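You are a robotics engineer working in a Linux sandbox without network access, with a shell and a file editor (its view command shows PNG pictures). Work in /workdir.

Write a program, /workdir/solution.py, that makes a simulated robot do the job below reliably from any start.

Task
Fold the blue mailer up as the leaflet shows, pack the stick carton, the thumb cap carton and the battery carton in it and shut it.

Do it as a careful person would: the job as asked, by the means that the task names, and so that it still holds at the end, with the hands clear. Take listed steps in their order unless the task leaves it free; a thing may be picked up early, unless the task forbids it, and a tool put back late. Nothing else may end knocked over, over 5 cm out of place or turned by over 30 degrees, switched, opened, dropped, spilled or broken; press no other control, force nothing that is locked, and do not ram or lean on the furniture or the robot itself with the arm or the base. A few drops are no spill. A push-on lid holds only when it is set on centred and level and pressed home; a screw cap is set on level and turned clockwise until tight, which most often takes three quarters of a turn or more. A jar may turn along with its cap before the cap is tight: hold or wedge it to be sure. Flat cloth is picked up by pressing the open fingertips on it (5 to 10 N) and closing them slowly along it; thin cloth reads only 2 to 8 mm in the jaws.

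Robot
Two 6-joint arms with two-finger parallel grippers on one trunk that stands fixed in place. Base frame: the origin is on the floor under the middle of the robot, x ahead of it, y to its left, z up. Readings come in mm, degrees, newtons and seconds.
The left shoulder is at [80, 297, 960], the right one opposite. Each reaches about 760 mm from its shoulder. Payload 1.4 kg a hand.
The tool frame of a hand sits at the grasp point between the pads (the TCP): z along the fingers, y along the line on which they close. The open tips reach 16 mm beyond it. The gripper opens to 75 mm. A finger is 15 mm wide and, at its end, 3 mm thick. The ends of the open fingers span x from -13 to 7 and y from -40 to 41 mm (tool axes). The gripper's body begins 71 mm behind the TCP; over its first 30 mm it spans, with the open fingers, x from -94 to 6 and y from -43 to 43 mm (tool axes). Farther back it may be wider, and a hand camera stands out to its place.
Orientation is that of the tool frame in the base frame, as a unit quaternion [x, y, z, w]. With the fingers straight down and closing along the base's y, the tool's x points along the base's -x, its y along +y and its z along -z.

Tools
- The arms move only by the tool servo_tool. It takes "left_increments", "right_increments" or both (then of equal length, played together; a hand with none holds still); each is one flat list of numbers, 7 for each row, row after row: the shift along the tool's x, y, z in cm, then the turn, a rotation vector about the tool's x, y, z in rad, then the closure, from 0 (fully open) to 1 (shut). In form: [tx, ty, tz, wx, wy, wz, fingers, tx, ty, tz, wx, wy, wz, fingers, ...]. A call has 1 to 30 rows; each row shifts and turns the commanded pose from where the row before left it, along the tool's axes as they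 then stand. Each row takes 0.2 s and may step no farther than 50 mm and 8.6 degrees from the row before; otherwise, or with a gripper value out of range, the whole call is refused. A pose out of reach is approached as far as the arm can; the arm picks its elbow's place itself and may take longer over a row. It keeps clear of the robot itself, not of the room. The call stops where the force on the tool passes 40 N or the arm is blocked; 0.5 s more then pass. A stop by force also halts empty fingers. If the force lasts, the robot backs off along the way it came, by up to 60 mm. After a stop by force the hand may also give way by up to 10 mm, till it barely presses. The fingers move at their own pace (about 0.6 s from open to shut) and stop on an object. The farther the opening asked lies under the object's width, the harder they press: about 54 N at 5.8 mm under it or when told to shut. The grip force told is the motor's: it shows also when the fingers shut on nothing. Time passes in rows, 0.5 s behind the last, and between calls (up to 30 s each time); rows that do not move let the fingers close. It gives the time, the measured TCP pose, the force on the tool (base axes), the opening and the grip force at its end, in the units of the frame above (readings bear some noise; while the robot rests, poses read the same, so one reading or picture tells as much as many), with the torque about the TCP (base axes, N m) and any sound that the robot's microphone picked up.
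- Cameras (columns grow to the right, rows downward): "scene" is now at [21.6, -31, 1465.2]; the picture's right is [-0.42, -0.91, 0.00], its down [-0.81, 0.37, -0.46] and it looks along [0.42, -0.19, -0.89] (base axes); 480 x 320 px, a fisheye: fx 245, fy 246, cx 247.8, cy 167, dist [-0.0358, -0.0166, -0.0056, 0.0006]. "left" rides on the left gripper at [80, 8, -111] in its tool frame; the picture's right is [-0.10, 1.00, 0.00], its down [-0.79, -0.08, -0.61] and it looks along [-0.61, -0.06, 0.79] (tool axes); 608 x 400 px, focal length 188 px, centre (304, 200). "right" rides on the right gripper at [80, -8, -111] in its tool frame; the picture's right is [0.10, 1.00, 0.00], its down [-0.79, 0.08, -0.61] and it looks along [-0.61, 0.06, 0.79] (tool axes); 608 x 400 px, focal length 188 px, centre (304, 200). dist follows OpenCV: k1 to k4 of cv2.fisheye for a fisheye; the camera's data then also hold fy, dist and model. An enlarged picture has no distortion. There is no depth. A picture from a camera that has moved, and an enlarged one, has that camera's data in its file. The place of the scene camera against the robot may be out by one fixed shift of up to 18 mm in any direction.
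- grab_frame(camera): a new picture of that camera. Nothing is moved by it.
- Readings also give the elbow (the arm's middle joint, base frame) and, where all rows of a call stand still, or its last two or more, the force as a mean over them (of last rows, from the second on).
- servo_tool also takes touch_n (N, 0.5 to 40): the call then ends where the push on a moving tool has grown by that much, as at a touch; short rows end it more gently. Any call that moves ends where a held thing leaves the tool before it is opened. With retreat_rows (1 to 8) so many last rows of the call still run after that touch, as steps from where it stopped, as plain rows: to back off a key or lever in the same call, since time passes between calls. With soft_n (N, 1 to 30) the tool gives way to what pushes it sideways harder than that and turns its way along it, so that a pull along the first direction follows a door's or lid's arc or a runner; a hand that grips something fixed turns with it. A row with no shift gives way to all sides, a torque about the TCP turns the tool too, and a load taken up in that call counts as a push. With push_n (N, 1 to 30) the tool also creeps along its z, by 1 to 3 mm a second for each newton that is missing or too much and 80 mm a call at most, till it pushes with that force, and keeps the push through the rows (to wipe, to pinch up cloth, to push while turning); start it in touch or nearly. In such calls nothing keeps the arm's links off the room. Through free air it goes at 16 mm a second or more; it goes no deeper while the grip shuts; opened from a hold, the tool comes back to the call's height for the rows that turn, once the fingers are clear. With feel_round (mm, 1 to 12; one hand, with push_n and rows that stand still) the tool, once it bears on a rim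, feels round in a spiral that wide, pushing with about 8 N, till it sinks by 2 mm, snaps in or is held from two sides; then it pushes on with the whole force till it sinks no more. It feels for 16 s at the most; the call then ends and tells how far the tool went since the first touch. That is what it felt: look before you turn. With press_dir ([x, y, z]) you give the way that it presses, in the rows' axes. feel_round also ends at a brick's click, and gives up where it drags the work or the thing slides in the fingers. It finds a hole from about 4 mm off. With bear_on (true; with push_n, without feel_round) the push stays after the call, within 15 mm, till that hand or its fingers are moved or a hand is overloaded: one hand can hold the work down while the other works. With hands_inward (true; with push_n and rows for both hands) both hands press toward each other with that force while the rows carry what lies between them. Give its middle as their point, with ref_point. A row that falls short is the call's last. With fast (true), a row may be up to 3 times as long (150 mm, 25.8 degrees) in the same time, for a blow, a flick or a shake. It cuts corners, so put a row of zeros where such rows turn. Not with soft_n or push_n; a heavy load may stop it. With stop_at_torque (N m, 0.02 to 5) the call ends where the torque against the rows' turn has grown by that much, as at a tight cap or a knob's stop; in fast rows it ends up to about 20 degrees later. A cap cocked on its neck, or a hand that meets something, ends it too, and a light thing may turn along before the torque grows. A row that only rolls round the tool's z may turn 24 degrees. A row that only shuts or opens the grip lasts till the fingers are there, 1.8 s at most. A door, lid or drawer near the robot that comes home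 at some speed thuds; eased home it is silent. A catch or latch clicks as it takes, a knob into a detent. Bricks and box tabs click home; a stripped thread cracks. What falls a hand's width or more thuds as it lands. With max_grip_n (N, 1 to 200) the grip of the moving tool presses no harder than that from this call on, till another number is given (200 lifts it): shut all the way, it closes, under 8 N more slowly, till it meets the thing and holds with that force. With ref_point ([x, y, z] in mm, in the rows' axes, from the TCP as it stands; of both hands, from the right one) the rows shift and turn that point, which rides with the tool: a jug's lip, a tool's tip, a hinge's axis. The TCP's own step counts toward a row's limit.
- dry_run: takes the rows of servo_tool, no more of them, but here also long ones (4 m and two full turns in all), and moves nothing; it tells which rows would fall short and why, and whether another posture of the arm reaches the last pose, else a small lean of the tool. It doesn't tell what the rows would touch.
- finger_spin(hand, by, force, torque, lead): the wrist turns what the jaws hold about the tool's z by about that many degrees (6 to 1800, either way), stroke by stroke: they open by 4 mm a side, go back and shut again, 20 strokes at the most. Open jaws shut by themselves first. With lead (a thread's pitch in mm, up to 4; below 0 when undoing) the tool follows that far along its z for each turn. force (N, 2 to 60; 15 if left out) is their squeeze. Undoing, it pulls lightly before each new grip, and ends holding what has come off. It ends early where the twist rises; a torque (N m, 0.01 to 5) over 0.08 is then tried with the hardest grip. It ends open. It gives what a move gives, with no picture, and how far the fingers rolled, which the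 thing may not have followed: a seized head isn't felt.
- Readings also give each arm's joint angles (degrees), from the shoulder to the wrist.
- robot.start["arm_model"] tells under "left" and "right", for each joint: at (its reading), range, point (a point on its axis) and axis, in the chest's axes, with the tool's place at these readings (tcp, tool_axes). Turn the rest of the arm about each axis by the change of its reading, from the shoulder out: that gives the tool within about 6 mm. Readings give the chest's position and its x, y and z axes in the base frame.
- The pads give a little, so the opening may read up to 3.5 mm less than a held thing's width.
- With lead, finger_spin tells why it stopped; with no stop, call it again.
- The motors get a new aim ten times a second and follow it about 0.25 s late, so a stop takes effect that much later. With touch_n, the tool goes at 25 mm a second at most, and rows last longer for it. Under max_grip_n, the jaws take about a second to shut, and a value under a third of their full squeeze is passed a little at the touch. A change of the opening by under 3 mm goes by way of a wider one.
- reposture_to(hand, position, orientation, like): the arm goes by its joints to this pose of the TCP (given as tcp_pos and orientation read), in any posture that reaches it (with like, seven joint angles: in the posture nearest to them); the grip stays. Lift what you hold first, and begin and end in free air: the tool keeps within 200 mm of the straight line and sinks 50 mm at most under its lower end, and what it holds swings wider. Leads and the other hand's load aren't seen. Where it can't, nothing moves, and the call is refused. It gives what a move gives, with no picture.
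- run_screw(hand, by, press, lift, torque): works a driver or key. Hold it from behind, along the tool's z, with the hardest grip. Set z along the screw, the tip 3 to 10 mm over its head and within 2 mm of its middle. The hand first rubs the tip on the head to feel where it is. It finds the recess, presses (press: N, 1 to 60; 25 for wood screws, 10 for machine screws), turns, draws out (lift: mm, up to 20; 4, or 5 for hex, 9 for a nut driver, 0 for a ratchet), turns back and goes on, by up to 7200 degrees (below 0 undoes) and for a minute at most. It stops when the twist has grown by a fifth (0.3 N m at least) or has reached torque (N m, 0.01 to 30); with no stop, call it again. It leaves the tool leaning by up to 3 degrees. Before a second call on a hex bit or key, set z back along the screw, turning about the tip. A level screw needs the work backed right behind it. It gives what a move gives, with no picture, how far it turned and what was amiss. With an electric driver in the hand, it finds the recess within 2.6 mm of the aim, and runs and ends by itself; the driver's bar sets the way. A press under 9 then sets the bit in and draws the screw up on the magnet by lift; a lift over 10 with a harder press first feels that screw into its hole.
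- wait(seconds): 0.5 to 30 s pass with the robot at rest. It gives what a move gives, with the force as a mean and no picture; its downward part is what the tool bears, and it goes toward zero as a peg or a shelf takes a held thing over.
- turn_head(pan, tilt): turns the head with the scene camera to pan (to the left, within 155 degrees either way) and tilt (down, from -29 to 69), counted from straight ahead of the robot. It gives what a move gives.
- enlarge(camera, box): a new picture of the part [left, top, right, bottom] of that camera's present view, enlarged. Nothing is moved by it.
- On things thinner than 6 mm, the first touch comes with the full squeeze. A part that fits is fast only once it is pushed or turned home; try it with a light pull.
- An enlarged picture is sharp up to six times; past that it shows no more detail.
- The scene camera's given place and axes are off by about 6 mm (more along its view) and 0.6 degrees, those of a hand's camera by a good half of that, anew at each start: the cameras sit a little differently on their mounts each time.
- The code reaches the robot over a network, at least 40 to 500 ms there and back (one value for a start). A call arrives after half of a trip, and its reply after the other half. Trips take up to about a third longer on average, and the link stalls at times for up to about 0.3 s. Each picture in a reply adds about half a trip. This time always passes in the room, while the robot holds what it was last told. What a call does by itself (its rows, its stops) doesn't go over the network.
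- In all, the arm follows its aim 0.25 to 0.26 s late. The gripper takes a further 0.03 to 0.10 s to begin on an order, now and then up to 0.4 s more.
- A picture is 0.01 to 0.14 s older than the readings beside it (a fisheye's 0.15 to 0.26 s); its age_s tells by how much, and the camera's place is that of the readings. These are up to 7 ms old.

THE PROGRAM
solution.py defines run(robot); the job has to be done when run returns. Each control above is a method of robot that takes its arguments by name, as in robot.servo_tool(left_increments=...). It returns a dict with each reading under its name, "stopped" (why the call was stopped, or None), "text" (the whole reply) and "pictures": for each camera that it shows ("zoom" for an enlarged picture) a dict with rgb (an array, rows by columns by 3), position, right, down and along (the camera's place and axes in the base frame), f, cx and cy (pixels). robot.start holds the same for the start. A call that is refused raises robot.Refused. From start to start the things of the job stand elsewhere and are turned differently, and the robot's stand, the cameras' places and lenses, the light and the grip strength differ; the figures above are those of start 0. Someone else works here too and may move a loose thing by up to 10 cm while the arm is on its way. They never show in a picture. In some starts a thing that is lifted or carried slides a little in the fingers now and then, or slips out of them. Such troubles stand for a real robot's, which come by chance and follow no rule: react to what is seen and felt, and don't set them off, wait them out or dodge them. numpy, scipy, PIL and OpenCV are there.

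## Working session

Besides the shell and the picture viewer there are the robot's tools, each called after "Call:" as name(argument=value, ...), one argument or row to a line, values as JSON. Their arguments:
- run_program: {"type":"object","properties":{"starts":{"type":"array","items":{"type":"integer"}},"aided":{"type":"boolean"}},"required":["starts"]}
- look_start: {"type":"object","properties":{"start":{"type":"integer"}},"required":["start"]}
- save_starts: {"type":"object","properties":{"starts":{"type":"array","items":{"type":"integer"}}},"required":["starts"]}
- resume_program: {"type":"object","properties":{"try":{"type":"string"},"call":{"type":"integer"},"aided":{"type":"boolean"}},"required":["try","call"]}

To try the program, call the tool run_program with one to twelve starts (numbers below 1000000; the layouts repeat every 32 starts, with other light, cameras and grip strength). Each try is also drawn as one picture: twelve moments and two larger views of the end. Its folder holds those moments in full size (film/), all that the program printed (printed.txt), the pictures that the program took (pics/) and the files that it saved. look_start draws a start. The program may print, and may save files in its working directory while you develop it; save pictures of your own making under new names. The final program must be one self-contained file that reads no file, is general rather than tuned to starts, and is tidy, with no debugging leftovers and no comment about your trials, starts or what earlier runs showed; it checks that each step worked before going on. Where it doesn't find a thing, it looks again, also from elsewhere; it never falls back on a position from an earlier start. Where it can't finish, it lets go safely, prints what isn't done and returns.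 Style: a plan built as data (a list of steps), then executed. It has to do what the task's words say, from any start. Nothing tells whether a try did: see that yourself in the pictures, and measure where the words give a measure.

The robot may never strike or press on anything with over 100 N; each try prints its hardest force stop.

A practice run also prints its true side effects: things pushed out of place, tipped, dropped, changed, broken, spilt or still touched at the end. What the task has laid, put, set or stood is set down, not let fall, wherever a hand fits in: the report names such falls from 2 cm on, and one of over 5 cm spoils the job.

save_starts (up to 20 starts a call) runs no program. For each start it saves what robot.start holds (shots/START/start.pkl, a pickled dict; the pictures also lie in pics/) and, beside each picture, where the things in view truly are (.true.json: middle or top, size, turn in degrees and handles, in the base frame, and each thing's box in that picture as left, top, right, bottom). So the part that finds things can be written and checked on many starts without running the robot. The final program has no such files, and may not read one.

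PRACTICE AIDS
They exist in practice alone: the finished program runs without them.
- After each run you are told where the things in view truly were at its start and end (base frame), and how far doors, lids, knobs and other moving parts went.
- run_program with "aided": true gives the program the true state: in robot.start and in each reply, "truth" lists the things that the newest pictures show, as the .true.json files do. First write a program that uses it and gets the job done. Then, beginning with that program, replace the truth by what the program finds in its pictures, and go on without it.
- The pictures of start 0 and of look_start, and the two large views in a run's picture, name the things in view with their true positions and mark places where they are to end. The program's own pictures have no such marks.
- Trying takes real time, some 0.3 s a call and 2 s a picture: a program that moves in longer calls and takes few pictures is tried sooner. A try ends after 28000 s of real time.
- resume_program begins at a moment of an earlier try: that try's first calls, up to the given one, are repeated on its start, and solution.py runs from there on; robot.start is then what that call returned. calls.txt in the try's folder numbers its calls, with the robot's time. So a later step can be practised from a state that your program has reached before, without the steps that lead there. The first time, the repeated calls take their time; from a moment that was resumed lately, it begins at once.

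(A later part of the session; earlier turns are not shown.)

```bash
cd /workdir; grep -n "^def \(TK\|tuck_fold\|WV\|wing\|lift\|drag\|carry\)" dev/xlib.py; sed -n 510,542p dev/xlib.py | cut -c1-260 | head -0; cat dev/x12.py; echo ----; cat dev/x13.py; echo ----; cat dev/x14.py; echo ----; cat dev/x15.py; echo; cat dev/fake.py; python3 dev/lay2.py
```

```text
65:def lift(j,hand,hinge,az,L,strokes=(55,),N=13,P=6,gap=4,swings=range(-30,31,10),sides=(1,-1),skew=0):
102:def carry(j,a,b_,w=36,hand='right'):
125:def drag(j,goal,N=7):
455:def wings(j):
467:def wings(j):
498:def wings(j,top=44):
594:def TK(j,s,lid,a,g=0,back=0,F=0):
597:def tuck_fold(j,s):
604:def WV(j,s,a,F=0,gap=0,out=0,hold=False):
610:def wing(j,s,top=160):
636:def WV(j,s,a,F=0,gap=0,out=0,hold=False):
def hand_of(s): return 'right' if s>0 else 'left'
def HS(j,s): return lambda F=(0,0,0),dz=0: j.aim((150,-8,3+dz),turn(Y*36)@tool_axes(-Z,X),62,F,(6,0,15),s)
def unpress(j,hand,H): j.move(**{hand:[H(),H(),H(dz=10),H(dz=130)]})
def trim(j,hand,A,way,tries=3,most=6):
    arm=j.body.arms[hand]; add=0
    for i in range(tries):
        miss=(A.tool(A.touch)-arm.tool(A.touch))@(j.box.R@way)
        print(f'   miss {miss:.1f}')
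        if miss<2: break
        add=min(most,add+0.15*miss); j.move(**{hand:[A.shifted(0,A.force+j.box.R@way*add)]})
def carry(j,a,b_,w=36,hand='right'):
    def C(c,g,dz=0,F=0):
        d=turn(Z*c[2])@X; out=vec(c[:2],0)-shoulder(hand)*(1,1,0)
        return Aim(Frame(vec(c[:2],740+20+dz),tool_axes(-Z,-d*np.sign(d@out))),g,(0,0,-F))
    mv=lambda w,**k:j.move(**{hand:w},**k)
    mv(j.body.swing(hand,C(a,65,90))+[C(a,65,25),C(a,65).slowly(8)]); mv([C(a,0)]*5,grip=15); print('grip',j.body.arms[hand].opening)
    mv([C(a,0,70),C(b_,0,70),C(b_,0,10),C(b_,0,0,2).slowly()]+[C(b_,55)]*3+[C(b_,55,90)],grip=200)
def HB(j): return lambda F=(0,0,0),dz=0: j.aim((62,200,3+dz),turn(Z*-15)@turn(Y*38)@tool_axes(-Z,X),12,F,(6,0,15))
def PF(j):
    R0=turn(Y*-28)@tool_axes(-Z,-X); sg=np.sign(R0[1,1])
    def P(a,g=56,phi=0,F=(0,0,0),h=0):
        t=np.interp(phi,(80,150),(0,TILT))
        top=vec(-40,51.5-103*cos(phi)-70*cos(a-t)-1.5-h,1.5+103*sin(phi)+70*sin(a-t))
        return j.aim(top,turn(X*t)@R0,g,F,(0,-sg*max(g,3)/2,-6))
    return P
TILT=8
def close_in(j,aims,mask=(1,1,0),tries=4,tol=3):
    off={h:np.zeros(3) for h in aims}
    for _ in range(tries):
        miss={h:(a.tool(a.touch)-j.body.arms[h].tool(a.touch))*mask for h,a in aims.items()}; print('   miss',*miss.values())
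        if max(map(np.linalg.norm,miss.values()))<tol: break
        for h in aims: off[h]=off[h]+0.9*miss[h]
        j.move(step=10,**{h:[a.shifted(off[h],a.force)] for h,a in aims.items()})
def drag(j,goal,N=7):
    b=j.body; start=j.box
    def D(s,share,N=N,dz=0,k=0):
        p=vec(110*s,0,3); way=goal(p)-start(p)
        j.box=start.toward(goal,share); a=j.aim((110,0,3+dz),turn(Y*25)@tool_axes(-Z,X),30,(0,0,-N),(5,0,15),s)
        a.force=a.force+k*0.45*N*way/max(10,np.linalg.norm(way)); return a
    both=lambda f,**k:j.move(**{hand_of(s):f(s) for s in(1,-1)},**k)
    both(lambda s:b.swing(hand_of(s),D(s,0,0,80))+[D(s,0,0,80)]); both(lambda s:[D(s,0,0,12),D(s,0,1).slowly(),D(s,0),D(s,0)])
    both(lambda s:[D(s,0,k=1)]+[D(s,t,k=1) for t in np.linspace(0,1,6)]+[D(s,1,k=1)],step=12); close_in(j,{hand_of(s):D(s,1,k=1) for s in(1,-1)}); stat(j,'drag','left'); stat(j,'drag','right')
    both(lambda s:[D(s,1),D(s,1,0),D(s,1,0,10),D(s,1,0,80)]); j.box=true_blank(SPY.truth); stat(j,'dragged')
def catch(j):
    b=j.body; P=PF(j)
    press(j,'right',HB(j),13); print('lead',b.arms['right'].command.p-b.arms['right'].reading.p); stat(j,'hold','right')
    j.move(left=b.swing('left',P(24,h=10).shifted(Z*60))+[P(24,h=10),P(24).slowly()]+[P(25,F=(0,2,0)),P(28,F=(0,4,0))]+[P(a,F=(0,4,0)) for a in range(30,91,4)]); stat(j,'up','left')
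    j.move(left=[P(90,g,F=(0,3,0)) for g in (40,30,20,10,0,0,0)]); tstat(j,'pinch','left'); assert b.arms['left'].opening>1 or FAKE
def tilt_base(j):
    b=j.body; P=PF(j); H=HB(j)
    def force(phi,k=1):
        Fn=(0.28*(elastic(phi)+np.radians(np.interp(phi,(0,50,90,150),(-42,8,25,45))))+np.interp(phi,(130,155),(0,.4)))/0.103
        return vec(0,sin(phi),cos(phi))*Fn*k+vec(0,cos(phi),-sin(phi))*np.interp(phi,(0,20,60,110,150),(0,5,8,8,4))
    for lo,hi in((5,60),(65,110),(115,155)):
        j.move(left=[P(90,0,p,force(p)) for p in range(lo,hi+1,5)]); shot(j,(0,70,60),190); tstat(j,f'phi {hi}','left')
    j.move(left=[P(90,0,p,force(p,(p-90)/70)*np.interp(p,(95,120),(0.2,1))) for p in range(150,94,-5)]); tstat(j,'relaxed','left')
    j.move(right=[H(),H(),H(dz=8),H(dz=50),H(dz=150).shifted(j.box.R@vec(80,-60,0))]); tstat(j,'free','left'); park(j,'right')
    j.box=level_frame(385,57,740,-93)
    j.move(left=[P(90,0,p,(0,0,-2)) for p in range(90,-1,-5)]+[P(90,0,0,(0,0,-3))]); shot(j); tstat(j,'down','left')
    j.move(left=[P(90,50)]*2+[P(a) for a in (80,70,60,50,40,30)]+[P(30,h=8),P(30,h=8).shifted(Z*100)]); shot(j)
def back_wall(j,s):
    b=j.body; hand=hand_of(s); mv=lambda w:j.move(**{hand:w})
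    def Q(a,F=0,x=45,h=0):
        u=vec(0,cos(a),sin(a)); n=vec(0,sin(a),-cos(a))
        p=vec(x,51.5,1.5)+56*u+(np.interp(a,(15,60,90,150),(5,7,8.5,5))+h)*n
        R=turn(Y*np.interp(a,(30,90,135),(68,62,30)))@tool_axes(-Z,-Y)
        return j.aim(p,R,0,-F*n-u*min(0.6*F,2.5),TIP,s)
    mv(b.swing(hand,Q(24,x=165).shifted(j.box.R@vec(20*s,-30,70)))+[Q(24,x=165),Q(24,x=110),Q(45,x=45).slowly(10)]); shot(j,(70*s,70,20),120); stat(j,'under',hand)
    last=45
    for top in (70,110,155):
        A=list(range(last,top+1,5)); last=top
        F=[(0.3*min(elastic(a),np.radians(max(0,a-38))))/.056+np.interp(a,(110,155),(0,3)) for a in A]
        mv([Q(a,f) for a,f in zip(A,F)]); shot(j,(20*s,30,50),160); stat(j,f'to {top}',hand)
    trim(j,hand,Q(155,F[-1]),vec(0,-0.42,-0.9)); stat(j,'trim',hand)
    mv([Q(a,(a-90)/10) for a in range(150,89,-10)]+[Q(85,h=15),Q(85,h=15,x=165),Q(85,h=15,x=175).shifted(j.box.R@vec(20*s,-100,40))]); shot(j); stat(j,'free',hand)
def front_wall(j,s):
    b=j.body; hand=hand_of(s); mv=lambda w:j.move(**{hand:w})
    def Q(a,F=0,h=0):
        u=vec(0,-cos(a),sin(a)); n=vec(0,-sin(a),-cos(a)); o=vec(20,-51.5,1.5)
        p=o+55*u+(4.5+h)*n if a>=85 else o+70*u+vec(0,-7-h,-16)
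        R=turn(X*np.interp(a,(40,80,130),(8,18,8)))@turn(Y*28)@tool_axes(-Z,X)
        return j.aim(p,R,0,-F*n-u*np.interp(a,(80,90,110,130),(0,1,1,-0.5)) if a>60 else Y*F,TIP,s)
    mv(b.swing(hand,Q(35,h=8).shifted(Z*90))+[Q(35,h=8),Q(35)]); stat(j,'at',hand)
    last=40
    for top in (90,155):
        A=list(range(last,top+1,5)); last=top
        F=[max(2.5,0.27*min(elastic(a),np.radians(max(0,a-35)))/.055)+np.interp(a,(130,155),(0,8)) for a in A]
        mv([Q(a,f) for a,f in zip(A,F)]); shot(j,(0,-30,30),130); stat(j,f'to {top}',hand)
    trim(j,hand,Q(155,F[-1]),vec(0,0.42,-0.9)); stat(j,'trim',hand)
    mv([Q(a,(a-90)/10) for a in range(150,89,-10)]+[Q(85,h=15),Q(85,h=15).shifted(Z*80)]); shot(j); stat(j,'free',hand)
def ear(j,s,e,top=155):
    "e=-1 front, +1 back"
    b=j.body; h=hand_of(s)
    def Q(a,F=0,gap=0):
        u=vec(cos(a),-e*sin(a),0); n=vec(sin(a),e*cos(a),0)
        az=np.interp(a,(-30,60,150),(-5,-10,-35) if e>0 else (-35,-25,0))
        R=turn(Z*az)@turn(Y*50)@tool_axes(-Z,-Y)
        return j.aim(vec(85,51.5*e,18)+34*u+(np.interp(a,(0,90,150),(8,3,7))+gap)*n,R,0,-F*n,TIP,s)
    g=10 if e>0 else 22
    out=j.box.R@vec(50*s,-5,35)
    j.move(**{h:b.swing(h,Q(-30,gap=g).shifted(out+j.box.R@vec(20*s,-20,25)))+[Q(-30,gap=g).shifted(out),Q(-30,gap=g),Q(-30)]}); stat(j,'at',h)
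    last=-20
    for t in (80,top):
        A=list(range(last,t+1,5)); last=t
        F=[0.1*elastic(a+25)/.034 for a in A]
        j.move(**{h:[Q(a,f) for a,f in zip(A,F)]}); shot(j,(70*s,0,40),120); stat(j,f'to {t}',h)
    j.move(**{h:[Q(a,(a-90)/20) for a in range(top-5,89,-10)]+[Q(85,gap=15),Q(85,gap=15).shifted(out*1.5)]}); shot(j); stat(j,'free',h)
def front_ear(j,s,top=155):
    b=j.body; h=hand_of(s)
    def P(a,g=0,dz=0):
        R=turn(Z*a)@turn(Y*-np.interp(a,(30,90,150),(0,14,5)))@tool_axes(-Z,-X)
        return j.aim(vec(85,-51.5,48+dz)+turn(Z*a)@X*26,R,g,(0,0,0),TIP,s)
    j.move(**{h:b.swing(h,P(28,70,70))+[P(28,70,25),P(28,70).slowly(8)]+[P(28,g) for g in(50,30,15,0,0,0)]}); tstat(j,'pinch',h)
    j.move(**{h:[P(a) for a in range(30,top+1,5)]}); shot(j,(70*s,0,40),120); tstat(j,'top',h)
    j.move(**{h:[P(a) for a in range(top,89,-5)]+[P(90,20)]*2+[P(90,20,60)]}); shot(j); tstat(j,'free',h)
def run(robot):
    j=begin(robot,Job); b=j.body
    def done(n): j.box=level_frame(*true_blank(SPY.truth).p,heading(true_blank(SPY.truth).R[:,0])); mark(j,n); j.at_step=n
    if j.at_step=='lifted':
        park(j,'left'); carry(j,(354,-139,-106),(500,-280,0)); drag(j,level_frame(385,57,740,-98)); mark(j,'dragged'); park(j,'left'); catch(j); mark(j,'caught'); j.at_step='caught'
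    if j.at_step=='caught':
        tilt_base(j); done('bw'); need('BW',70)
    if j.at_step=='bw':
        press(j,'left',HS(j,-1),22); front_wall(j,1); done('fw'); need('FW',70)
    if j.at_step=='fw':
        front_ear(j,1); ear(j,1,1); done('ears')
----
def G(j,s,g=0,F=0,dz=0,roll=0): return j.aim((-68,-51.5,46+dz),turn(Y*(-40-roll))@tool_axes(-Z,-X),g,(0,0,-F),TIP,s)
def grasp(j,s,F=12):
    h=hand_of(-s); j.move(**{h:j.body.swing(h,G(j,s,50,dz=70))+[G(j,s,50,dz=35),G(j,s,50).slowly(10)]+[G(j,s,g) for g in(35,20,10,0,0,0)]+[G(j,s,0,F)]},grip=200); tstat(j,'grasp',h)
def ungrasp(j,s):
    h=hand_of(-s); j.move(**{h:[G(j,s),G(j,s)]+[G(j,s,30)]*3+[G(j,s,30,dz=80)]}); park(j,h)
def roll(j,s):
    b=j.body; h=hand_of(s); mv=lambda w,**k:j.move(**{h:w},**k)
    u=lambda a:vec(cos(a),0,sin(a))
    RR=lambda t:turn(Y*t)@turn(X*22)@tool_axes(-Z,-Y)
    def U(p,t,g=0,F=(0,0,0)): return j.aim(p,RR(t),g,F,(0,g/2,16),s)
    def K(al,rho,r,t,g=0,F=1.5):
        be=al+rho; p=vec(88.2,0,1.5)+71.1*u(al)+6.8*u(al+rho/2)+r*u(be)+5*u(be-90)
        return U(p,t,g,F*u(be+90))
    def V(t,g,z,F=(-3,0,-2),close=None): return j.aim((89.7,0,z),RR(t),g if close is None else close,F,(0,-g/2,16),s)
    o=hand_of(-s); j.move(**{o:[G(j,s),G(j,s,dz=35,roll=3).slowly(8)],h:b.swing(h,U((275,-10,70),55))}); shot(j,(100*s,0,30),170); tstat(j,'lifted',o)
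    mv([U((265,-10,16),55),U((260,-10,10),55).slowly(),U((205,-5,12),55).slowly(8)]); shot(j,(170*s,0,30),120); stat(j,'under',h)
    j.move(**{o:[G(j,s,dz=5).slowly(8),G(j,s).slowly(),G(j,s,0,12)]}); shot(j,(170*s,0,30),120); tstat(j,'lowered',o); j.box=true_blank(SPY.truth); mark(j,'under')
    mv([K(8,35,45,55),K(20,42,45,55),K(38,50,42,52),K(55,55,40,50)],step=12); shot(j,(100*s,0,50),120); stat(j,'55',h)
    mv([K(60,56,40,50,30),K(65,58,40,50,60),K(78,60,38,50,60),V(50,60,52)],step=12); shot(j,(70*s,0,50),120); tstat(j,'90',h)
    mv([V(40,58,42),V(25,49,38)],step=12); shot(j,(70*s,0,50),120); tstat(j,'120',h)
    mv([V(10,38,28),V(3,34,24)],step=12); shot(j,(70*s,0,50),120); tstat(j,'150',h); mark(j,'prelock')
    mv([V(0,g,24,(-1,0,0)) for g in (26,18,10)]+[V(0,10,24,(0,0,0),0)]*4,grip=30); shot(j,(70*s,0,50),120); tstat(j,'lock',h); print(b.reply['text'])
    mv([V(0,10,24,(0,0,0),30)]*3,grip=200); tstat(j,'open',h)
    mv([V(0,10,130,(0,0,0),30)]); park(j,h); shot(j,(70*s,0,50),120); tstat(j,'away',h)
def run(robot):
    j=begin(robot,Job); b=j.body
    def done(n): j.box=true_blank(SPY.truth); mark(j,n); j.at_step=n
    if j.at_step=='fw':
        j.box=true_blank(SPY.truth); park(j,'left'); carry(j,(354,-139,-106),(500,-280,0)); park(j,'right')
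        grasp(j,1); done('held')
    if j.at_step=='held':
        front_ear(j,1,a0=3); done('ear'); need('RFE',65)
    if j.at_step=='ear':
        roll(j,1); ungrasp(j,1); shot(j); done('rolled')
----
def run(robot):
    j=begin(robot,Job); b=j.body; s=1; h='right'; mv=lambda w,**k:j.move(**{h:w},**k)
    T=lambda F=0,dz=0: j.aim((85,0,74+dz),turn(Y*8)@tool_axes(-Z,X),30,(0,0,-F),(0,0,16))
    mv(b.swing(h,T(dz=50))+[T(dz=12),T(2).slowly(),T(5),T(5)]); shot(j,(70,0,50),120); stat(j,'5',h)
    for F in(10,20): mv([T(F)]*2); stat(j,str(F),h)
    mv([T(),T(),T(dz=20)]); shot(j,(70,0,50),120); stat(j,'off',h); mark(j,'seated')
    mv([T(2).slowly(),T(15)])
    def P(a,F,g=0): return j.aim(vec(-68,-51.5-44.5*cos(a),1.5+44.5*sin(a)),turn(X*(90-a))@turn(Y*-40)@tool_axes(-Z,-X),g,F)
    for a,f in((85,2),(78,4),(70,6)):
        j.move(left=[P(a,(0,-f,-3))]*2); tstat(j,f'out {a}','left')
    j.move(left=[P(80,(0,0,0))]+[P(80,(0,0,0),40)]*3); shot(j); tstat(j,'let go','left')
----
def HB(j): return lambda F=(0,0,0),dz=0: j.aim((58,106,3+dz),turn(Y*33)@tool_axes(-Z,X),14,F,(7,0,16))
TILT=-4
def catch(j):
    b=j.body; P=PF(j)
    press(j,'right',HB(j),20); stat(j,'hold','right')
    j.move(left=b.swing('left',P(24,h=10).shifted(Z*60))+[P(24,h=10),P(24).slowly()]+[P(25,F=(0,2,0)),P(28,F=(0,4,0))]+[P(a,F=(0,4,0)) for a in range(30,91,4)]); stat(j,'up','left')
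    j.move(left=[P(90,g,F=(0,3,0)) for g in (40,30,20,10,0,0,0)]); tstat(j,'pinch','left'); assert b.arms['left'].opening>1 or FAKE
def bforce(phi,k=1,N=0):
    n=vec(0,sin(phi),cos(phi)); u=vec(0,-cos(phi),sin(phi))
    Fn=0.5+0.28*(elastic(phi)+np.radians(np.interp(phi,(0,50,90,150),(-42,8,25,45))))/0.103+np.interp(phi,(130,155),(0,4))
    return n*Fn*k-u*N
def HW(j): return lambda F=(0,0,0),dz=0: j.aim((58,116,3+dz),turn(X*1.5)@turn(Y*30)@tool_axes(-Z,X),75,F,(7,37.5,16))
def tilt1(j):
    b=j.body; P=PF(j); H=HW(j)
    j.move(left=[P(90,0,p,bforce(p)) for p in range(5,101,5)]); tstat(j,'100','left')
    j.move(left=[P(90,0,p,bforce(p)) for p in range(105,121,5)]); shot(j,(0,60,60),190); tstat(j,'120','left')
    j.move(left=[P(90,0,120,bforce(120,1,8))]*2); tstat(j,'N','left')
    j.move(right=[H(),H(),H(dz=8),H(dz=8).shifted(j.box.R@vec(50,45,20)),H(dz=8).shifted(j.box.R@vec(180,55,120))]); tstat(j,'free','left')
    j.move(right=[H(dz=8).shifted(j.box.R@vec(290,-60,170))]); shot(j,(0,30,60),190)
def PT(j,phi,t,F=(0,0,0),g=0):
    R0=turn(Y*-28)@tool_axes(-Z,-X); sg=np.sign(R0[1,1])
    top=vec(-40,51.5-103*cos(phi),1.5+103*sin(phi))+turn(X*t)@vec(0,-1.5,70)
    return j.aim(top,turn(X*t)@R0,g,F,(0,-sg*1.5,-6))
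def tilt2(j):
    b=j.body
    j.move(left=[PT(j,p,-3,bforce(p,1,7)) for p in range(125,146,5)]); shot(j,(0,70,60),190); tstat(j,'phi 145','left')
    b.robot.wait(seconds=30); tstat(j,'waited','left')
    T=lambda p:np.interp(p,(0,20,60,100,140),(10,28,42,40,0))
    for lo,hi in((140,100),(95,70),(65,40)):
        j.move(left=[PT(j,p,T(p),(0,0,-np.interp(p,(40,70,100,140),(4,3,2,6)))) for p in range(lo,hi-1,-5)]); shot(j,(0,70,60),190); tstat(j,f'back {hi}','left')
    j.move(left=[PT(j,p,T(p),(0,0,-4)) for p in range(35,-1,-5)]+[PT(j,0,0,(0,0,-6))]); shot(j); tstat(j,'down','left')
    j.box=true_blank(SPY.truth); place(j,level_frame(392,65,740,-92)); j.move(left=[PT(j,0,0,(0,0,-12))])
def place(j,goal):
    P=PF(j); start=j.box; w=[P(90,0).shifted(Z*8)]
    j.box=goal; w+=[P(90,0).shifted(Z*8).slowly(12),P(90,0,0,(0,0,-3)).slowly()]
    j.move(left=w); stat(j,'placed','left')
    if not FAKE: j.box=true_blank(SPY.truth)
def run(robot):
    j=begin(robot,Job); b=j.body
    def done(n): j.box=level_frame(*true_blank(SPY.truth).p,heading(true_blank(SPY.truth).R[:,0])); mark(j,n); j.at_step=n
    if j.at_step=='dragged':
        park(j,'left'); catch(j); unpress(j,'right',HB(j)); place(j,level_frame(350,80,740,-90)); mark(j,'placed'); j.at_step='placed'
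    if j.at_step=='placed':
        press(j,'right',HW(j),22); stat(j,'hold','right',(7,37.5,16)); tilt1(j); mark(j,'t95'); j.at_step='t95'
    if j.at_step=='t95':
        tilt2(j); done('bw'); b.robot.wait(seconds=20); shot(j); stat(j,'later')
        P=PF(j); press(j,'right',HS(j,1),12); j.move(left=[P(90,50)]*2+[P(a) for a in (80,70,60,50,40)]+[P(40,h=8),P(40,h=8).shifted(Z*100)]); shot(j); stat(j,'released')
        b.robot.wait(seconds=10); shot(j); stat(j,'later')

"""offline run of solution.py against a kinematic stub: prints out-of-reach rows and row counts"""
import sys,pickle,numpy as np,os
from scipy.spatial.transform import Rotation
src=open('/workdir/solution.py').read(); G={'__name__':'sol'}; exec(src,G)
Frame,turn=G['Frame'],G['turn']
class Fake:
    def __init__(s):
        s.start=pickle.load(open('/workdir/shots/11/start.pkl','rb')); s.n=0; s.job=None; s.w={'left':75,'right':75}
    def reply(s):
        r=dict(s.start); b=s.job.body; r['text']=''; r['stopped']=None
        for h,a in b.arms.items():
            t=G['chain'](h,a.joints)[0]
            r[h+'_tcp_pos']=t.p; r[h+'_orientation']=Rotation.from_matrix(t.R).as_quat(); r[h+'_grip_width']=a.aim.opening; r[h+'_wrist_force']=[0,0,0]
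        B=s.job.box; r['truth']=[dict(name='blue mailer',centre=list(B.p),yaw=G['heading'](B.R[:,0]),tilt=0)]
        r['pictures']=dict(r['pictures'],zoom=r['pictures']['scene'])
        return r
    def servo_tool(s,**k):
        s.n+=1
        if '-v' in sys.argv: print('   [call',s.n,{a:len(v)//7 for a,v in k.items() if 'incr' in a},']')
        return s.reply()
    def __getattr__(s,k): return lambda **kw: s.reply()
F=Fake()
ob=G['begin']
def begin(robot,make):
    j=ob(robot,make); F.job=j
    if 'BOX' in os.environ: x,y,w=eval(os.environ['BOX']); j.box=G['level_frame'](x,y,740,w-90)
    if 'AT' in os.environ: j.at_step=os.environ['AT']
    pass; G['SPY'].truth=F.reply()['truth']; return j
G['begin']=begin
LOW={}
def mark(j,n): print('##',n,{k:round(v) for k,v in LOW.items()}); LOW.clear()
G['mark']=mark
orows=G['Arm'].rows_to; cnt={'left':0,'right':0}
def rows_to(a,aim):
    r=orows(a,aim); m=G['solve_joints'](a.hand,a.command)[1]; c=G['chest_clearance'](a.command); cnt[a.hand]+=len(r)
    for k,v in((a.hand[0]+'m',m),(a.hand[0]+'c',c)): LOW[k]=min(LOW.get(k,99),v)
    if min(m,c)<3: print(f'   !! {a.hand} margin {m:.0f} chest {c:.0f} at',F.job.box.inverse()(aim.tool.p),'q',G['solve_joints'](a.hand,a.command)[0].round())
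    if '-r' in sys.argv: print('      row',cnt[a.hand],a.hand,F.job.box.inverse()(aim.tool(aim.touch)),aim.opening,aim.force)
    return r
G['Arm'].rows_to=rows_to
def balls(a):
    t,P,A=G['chain'](a.hand,a.joints); w=a.aim.opening/2
    L=[((0,s*w,z),r) for s in(1,-1) for z,r in((12,5),(-10,10))]+[((x,s*(w+12),z),r) for s in(1,-1) for x,z,r in((-5,-35,14),(-35,-35,14),(-8,-58,16),(-45,-58,16),(-80,-60,14))]
    L+=[((x,y,-88),20) for x in(-12,-45,-76) for y in(-25,25)]+[((-44,0,z),34) for z in(-120,-150,-180)]+[((88,0,-124),24),((45,0,-135),10)]
    C=[t(p) for p,r in L]+[P[4],P[3],(P[3]+P[4])/2]+[P[2]+(P[3]-P[2])*k for k in(0,.2,.4,.6,.8)]; R=[r for p,r in L]+[45,45,40]+[45]*5
    C+=[P[4]+A[4]*G['HANDS'][a.hand]*k for k in(35,70)]; R+=[34,34]
    return np.array(C),np.array(R)
omove=G['Body'].move
def move(b,step=30,grip=None,**ways):
    import copy
    paths={h:b.arms[h].path(w,step) for h,w in ways.items()}; worst=(1e9,)
    for i in range(max(map(len,paths.values()))):
        S=[]
        for h,a in b.arms.items():
            c=copy.copy(a)
            if h in paths: c.aim=paths[h][min(i,len(paths[h])-1)]; c.joints=G['solve_joints'](h,c.aim.tool)[0]
            S.append(balls(c))
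        D=np.linalg.norm(S[0][0][:,None]-S[1][0],axis=2)-S[0][1][:,None]-S[1][1]
        worst=min(worst,(D.min(),i,np.unravel_index(D.argmin(),D.shape)))
    if worst[0]<25: print(f'   !! arms {worst[0]:.0f} mm at row {worst[1]} balls',[int(v) for v in worst[2]])
    return omove(b,step,grip,**ways)
G['Body'].move=move
G['FAKE']=True; os.chdir('/tmp'); G['run'](F)
 0 tab x274..870 y-248..566 M(409,176,-29) s(423,-62)r434 t(695,-47)r684 b(540,-68)r533
 1 tab x232..718 y-164..604 M(354,169,1) s(537,-88)r522 t(358,-127)r345 b(449,-27)r475
 2 tab x322..930 y-278..454 M(444,132,18) s(403,-184)r362 t(689,-179)r641 b(508,-178)r464
 3 tab x230..742 y-238..560 M(429,134,5) s(584,-113)r556 t(436,-159)r402 b(299,-177)r269
 4 tab x336..934 y-192..618 M(454,231,14) s(505,-78)r497 t(641,-45)r634 b(654,36)r682
 5 tab x276..852 y-232..582 M(400,146,8) s(622,-54)r613 t(446,-167)r408 b(380,-129)r363
 6 tab x246..746 y-230..592 M(380,134,-1) s(285,-150)r270 t(395,-153)r366 b(471,-156)r435
 7 tab x282..846 y-198..602 M(468,223,-5) s(353,-16)r408 t(478,-85)r470 b(350,-105)r349
 8 tab x232..804 y-180..636 M(392,200,15) s(519,-66)r515 t(406,-134)r384 b(323,-88)r338
 9 tab x324..926 y-192..622 M(460,208,12) s(478,-94)r466 t(622,16)r645 b(579,-106)r554
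10 tab x280..810 y-112..648 M(397,264,26) s(379,35)r463 t(607,49)r649 b(585,-53)r580
11 tab x282..948 y-336..564 M(407,59,7) s(381,-243)r326 t(583,-174)r538 b(354,-139)r335
12 tab x282..794 y-230..574 M(430,195,-23) s(386,-99)r383 t(559,-161)r518 b(500,-63)r500
13 tab x274..884 y-180..642 M(452,245,-25) s(478,10)r520 t(450,-126)r427 b(645,-27)r646
14 tab x278..894 y-240..546 M(451,189,-33) s(427,-62)r437 t(353,-97)r356 b(432,-161)r397
15 tab x280..876 y-236..450 M(458,152,-15) s(353,-136)r336 t(496,-109)r476 b(601,-137)r565
16 tab x344..948 y-294..506 M(449,59,28) s(658,-178)r610 t(534,-217)r481 b(453,-211)r403
17 tab x330..924 y-132..648 M(455,277,7) s(624,29)r653 t(682,-84)r658 b(593,-79)r577
18 tab x372..948 y-118..648 M(490,212,14) s(467,-56)r475 t(732,42)r754 b(740,-56)r722
19 tab x238..948 y-352..586 M(413,85,175) s(335,-257)r278 t(460,-231)r406 b(562,-211)r510
20 tab x246..752 y-166..564 M(371,124,13) s(353,-146)r331 t(280,-86)r307 b(537,-58)r535
21 tab x184..778 y-198..608 M(283,149,2) s(270,-143)r262 t(556,-120)r528 b(453,-123)r431
22 tab x204..928 y-268..648 M(283,29,13) s(381,-243)r326 t(538,-124)r509 b(522,-219)r469
23 tab x342..948 y-284..506 M(428,58,-4) s(598,-206)r546 t(719,-97)r690 b(499,-183)r454
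24 tab x320..922 y-286..356 M(421,73,4) s(550,-221)r496 t(675,-197)r624 b(584,-152)r544
25 tab x306..924 y-230..596 M(384,150,4) s(513,-55)r515 t(320,-68)r348 b(527,-133)r496
26 tab x246..822 y-226..592 M(402,146,30) s(298,-127)r294 t(564,-124)r534 b(399,-92)r398
27 tab x284..756 y-124..648 M(427,248,-19) s(460,25)r515 t(567,18)r598 b(610,-68)r597
28 tab x216..948 y-332..606 M(379,-10,-27) s(379,-297)r319 t(402,-218)r352 b(288,-263)r231
29 tab x196..796 y-264..564 M(348,96,12) s(420,-203)r373 t(547,-184)r501 b(276,-207)r235
30 tab x294..892 y-140..648 M(437,244,-9) s(326,-33)r377 t(558,-14)r574 b(427,-78)r429
31 tab x180..758 y-182..644 M(361,218,-28) s(321,-131)r311 t(407,-24)r443 b(492,-64)r492
```

```bash
cd /workdir; ls runs | tail -50 | tr '\n' ' '; ls shots/11 shots/11/pics; cat shots/11/pics/*scene*.true.json | head -c 3000
```

```text
027_start11 028_start11 029_start11 030_start11 031_start11 032_start11 033_start11 034_start11 035_start11 036_start11 037_start11 038_start11 039_start11 040_start11 041_start11 042_start11 043_start11 044_start11 045_start11 046_start11 047_start11 048_start11 049_start11 050_start11 051_start11 052_start11 053_start11 054_start11 055_start11 056_start11 057_start11 058_start11 059_start11 060_start11 061_start11 062_start11 063_start11 064_start11 065_start11 066_start11 067_start11 068_start11 069_start11 070_start11 071_start11 072_start11 073_start11 074_start11 075_start11 076_start11 shots/11:
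pics
start.pkl

shots/11/pics:
000_left.json
000_left.png
000_left.true.json
000_right.json
000_right.png
000_right.true.json
000_scene.json
000_scene.png
000_scene.true.json
{"time_s": 0.0, "things": [{"name": "blue mailer", "centre": [407.0, 59.0, 741.0], "size": [176.0, 103.0, 3.0], "yaw": -83.0, "tilt": 0, "foot_top_z": [740.0, 743.0], "box": [159, 262, 214, 312]}, {"name": "stick carton", "centre": [381.0, -243.0, 748.0], "size": [62.0, 36.0, 17.0], "yaw": 163.0, "tilt": 0, "foot_top_z": [740.0, 757.0], "box": [263, 256, 277, 275]}, {"name": "blue mailer inside", "top": [411.0, 59.0, 743.0], "size": [132.0, 76.0], "yaw": -83.0}, {"name": "thumb cap carton", "centre": [583.0, -174.0, 748.0], "size": [52.0, 40.0, 16.0], "yaw": 2.0, "tilt": 0, "foot_top_z": [740.0, 756.0]}, {"name": "battery carton", "centre": [354.0, -139.0, 748.0], "size": [56.0, 36.0, 16.0], "yaw": -106.0, "tilt": 0, "foot_top_z": [740.0, 756.0], "box": [235, 276, 254, 288]}, {"name": "blue mailer front wall", "centre": [321.0, 48.0, 741.0], "moves": "turns", "axis": [-0.13, 0.99, 0.0], "pivot": [356.0, 52.0, 741.0], "now": 0.0, "shut_open": [90.0, 0.0], "box": [162, 284, 224, 331]}, {"name": "blue mailer right front ear", "centre": [336.0, -59.0, 741.0], "handles": [[342.0, -75.0, 741.0]], "moves": "turns", "axis": [-0.99, -0.13, 0.0], "pivot": [331.0, -37.0, 741.0], "now": -0.0, "shut_open": [90.0, 0.0], "box": [212, 285, 233, 307]}, {"name": "blue mailer left front ear", "centre": [308.0, 155.0, 741.0], "handles": [[310.0, 172.0, 741.0]], "moves": "turns", "axis": [0.99, 0.13, 0.0], "pivot": [309.0, 132.0, 741.0], "now": -0.0, "shut_open": [90.0, 0.0], "box": [152, 310, 174, 329]}, {"name": "blue mailer right inner wall", "centre": [432.0, -140.0, 741.0], "handles": [[436.0, -168.0, 741.0]], "moves":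 "turns", "axis": [-0.99, -0.13, 0.0], "pivot": [428.0, -106.0, 741.0], "now": -0.0, "shut_open": [90.0, 0.0], "box": [221, 254, 252, 279]}, {"name": "blue mailer right wall top", "centre": [428.0, -103.0, 741.0], "moves": "turns", "axis": [-0.99, -0.13, 0.0], "pivot": [427.0, -99.0, 741.0], "now": -0.0, "shut_open": [90.0, 0.0]}, {"name": "blue mailer right outer wall", "centre": [423.0, -64.0, 741.0], "moves": "turns", "axis": [-0.99, -0.13, 0.0], "pivot": [418.0, -29.0, 741.0], "now": -0.0, "shut_open": [90.0, 0.0], "box": [199, 256, 233, 290]}, {"name": "blue mailer left outer wall", "centre": [391.0, 182.0, 741.0], "moves": "turns", "axis": [0.99, 0.13, 0.0], "pivot": [396.0, 146.0, 741.0], "now": -0.0, "shut_open": [90.0, 0.0], "box": [136, 288, 162, 318]}, {"name": "blue mailer left wall top", "centre": [386.0, 220.0, 741.0], "moves": "turns", "axis": [0.99, 0.13, 0.0], "pivot": [387.0, 217.0, 741.0], "now": -0.0, "shut_open": [90.0, 0.0], "box": [135, 290, 145, 314]}, {"name": "blue mailer back wall", "centre": [493.0, 70.0, 741.0], "moves": "turns", "axis": [0.13, -0.99, 0.0], "pivot": [458.0, 65.0, 741.0], "now": -0.0, "shut_open": [90.0, 0.0], "box": [180, 250, 200, 272]}, {"name": "blue mailer right back ear", "centre": [505.0, -37.0, 741.0], "handles": [[504.0, -54.0, 741.0]], "moves": "turns", "axis": [-0.99, -0.13, 0.0], "pivot": [50
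```

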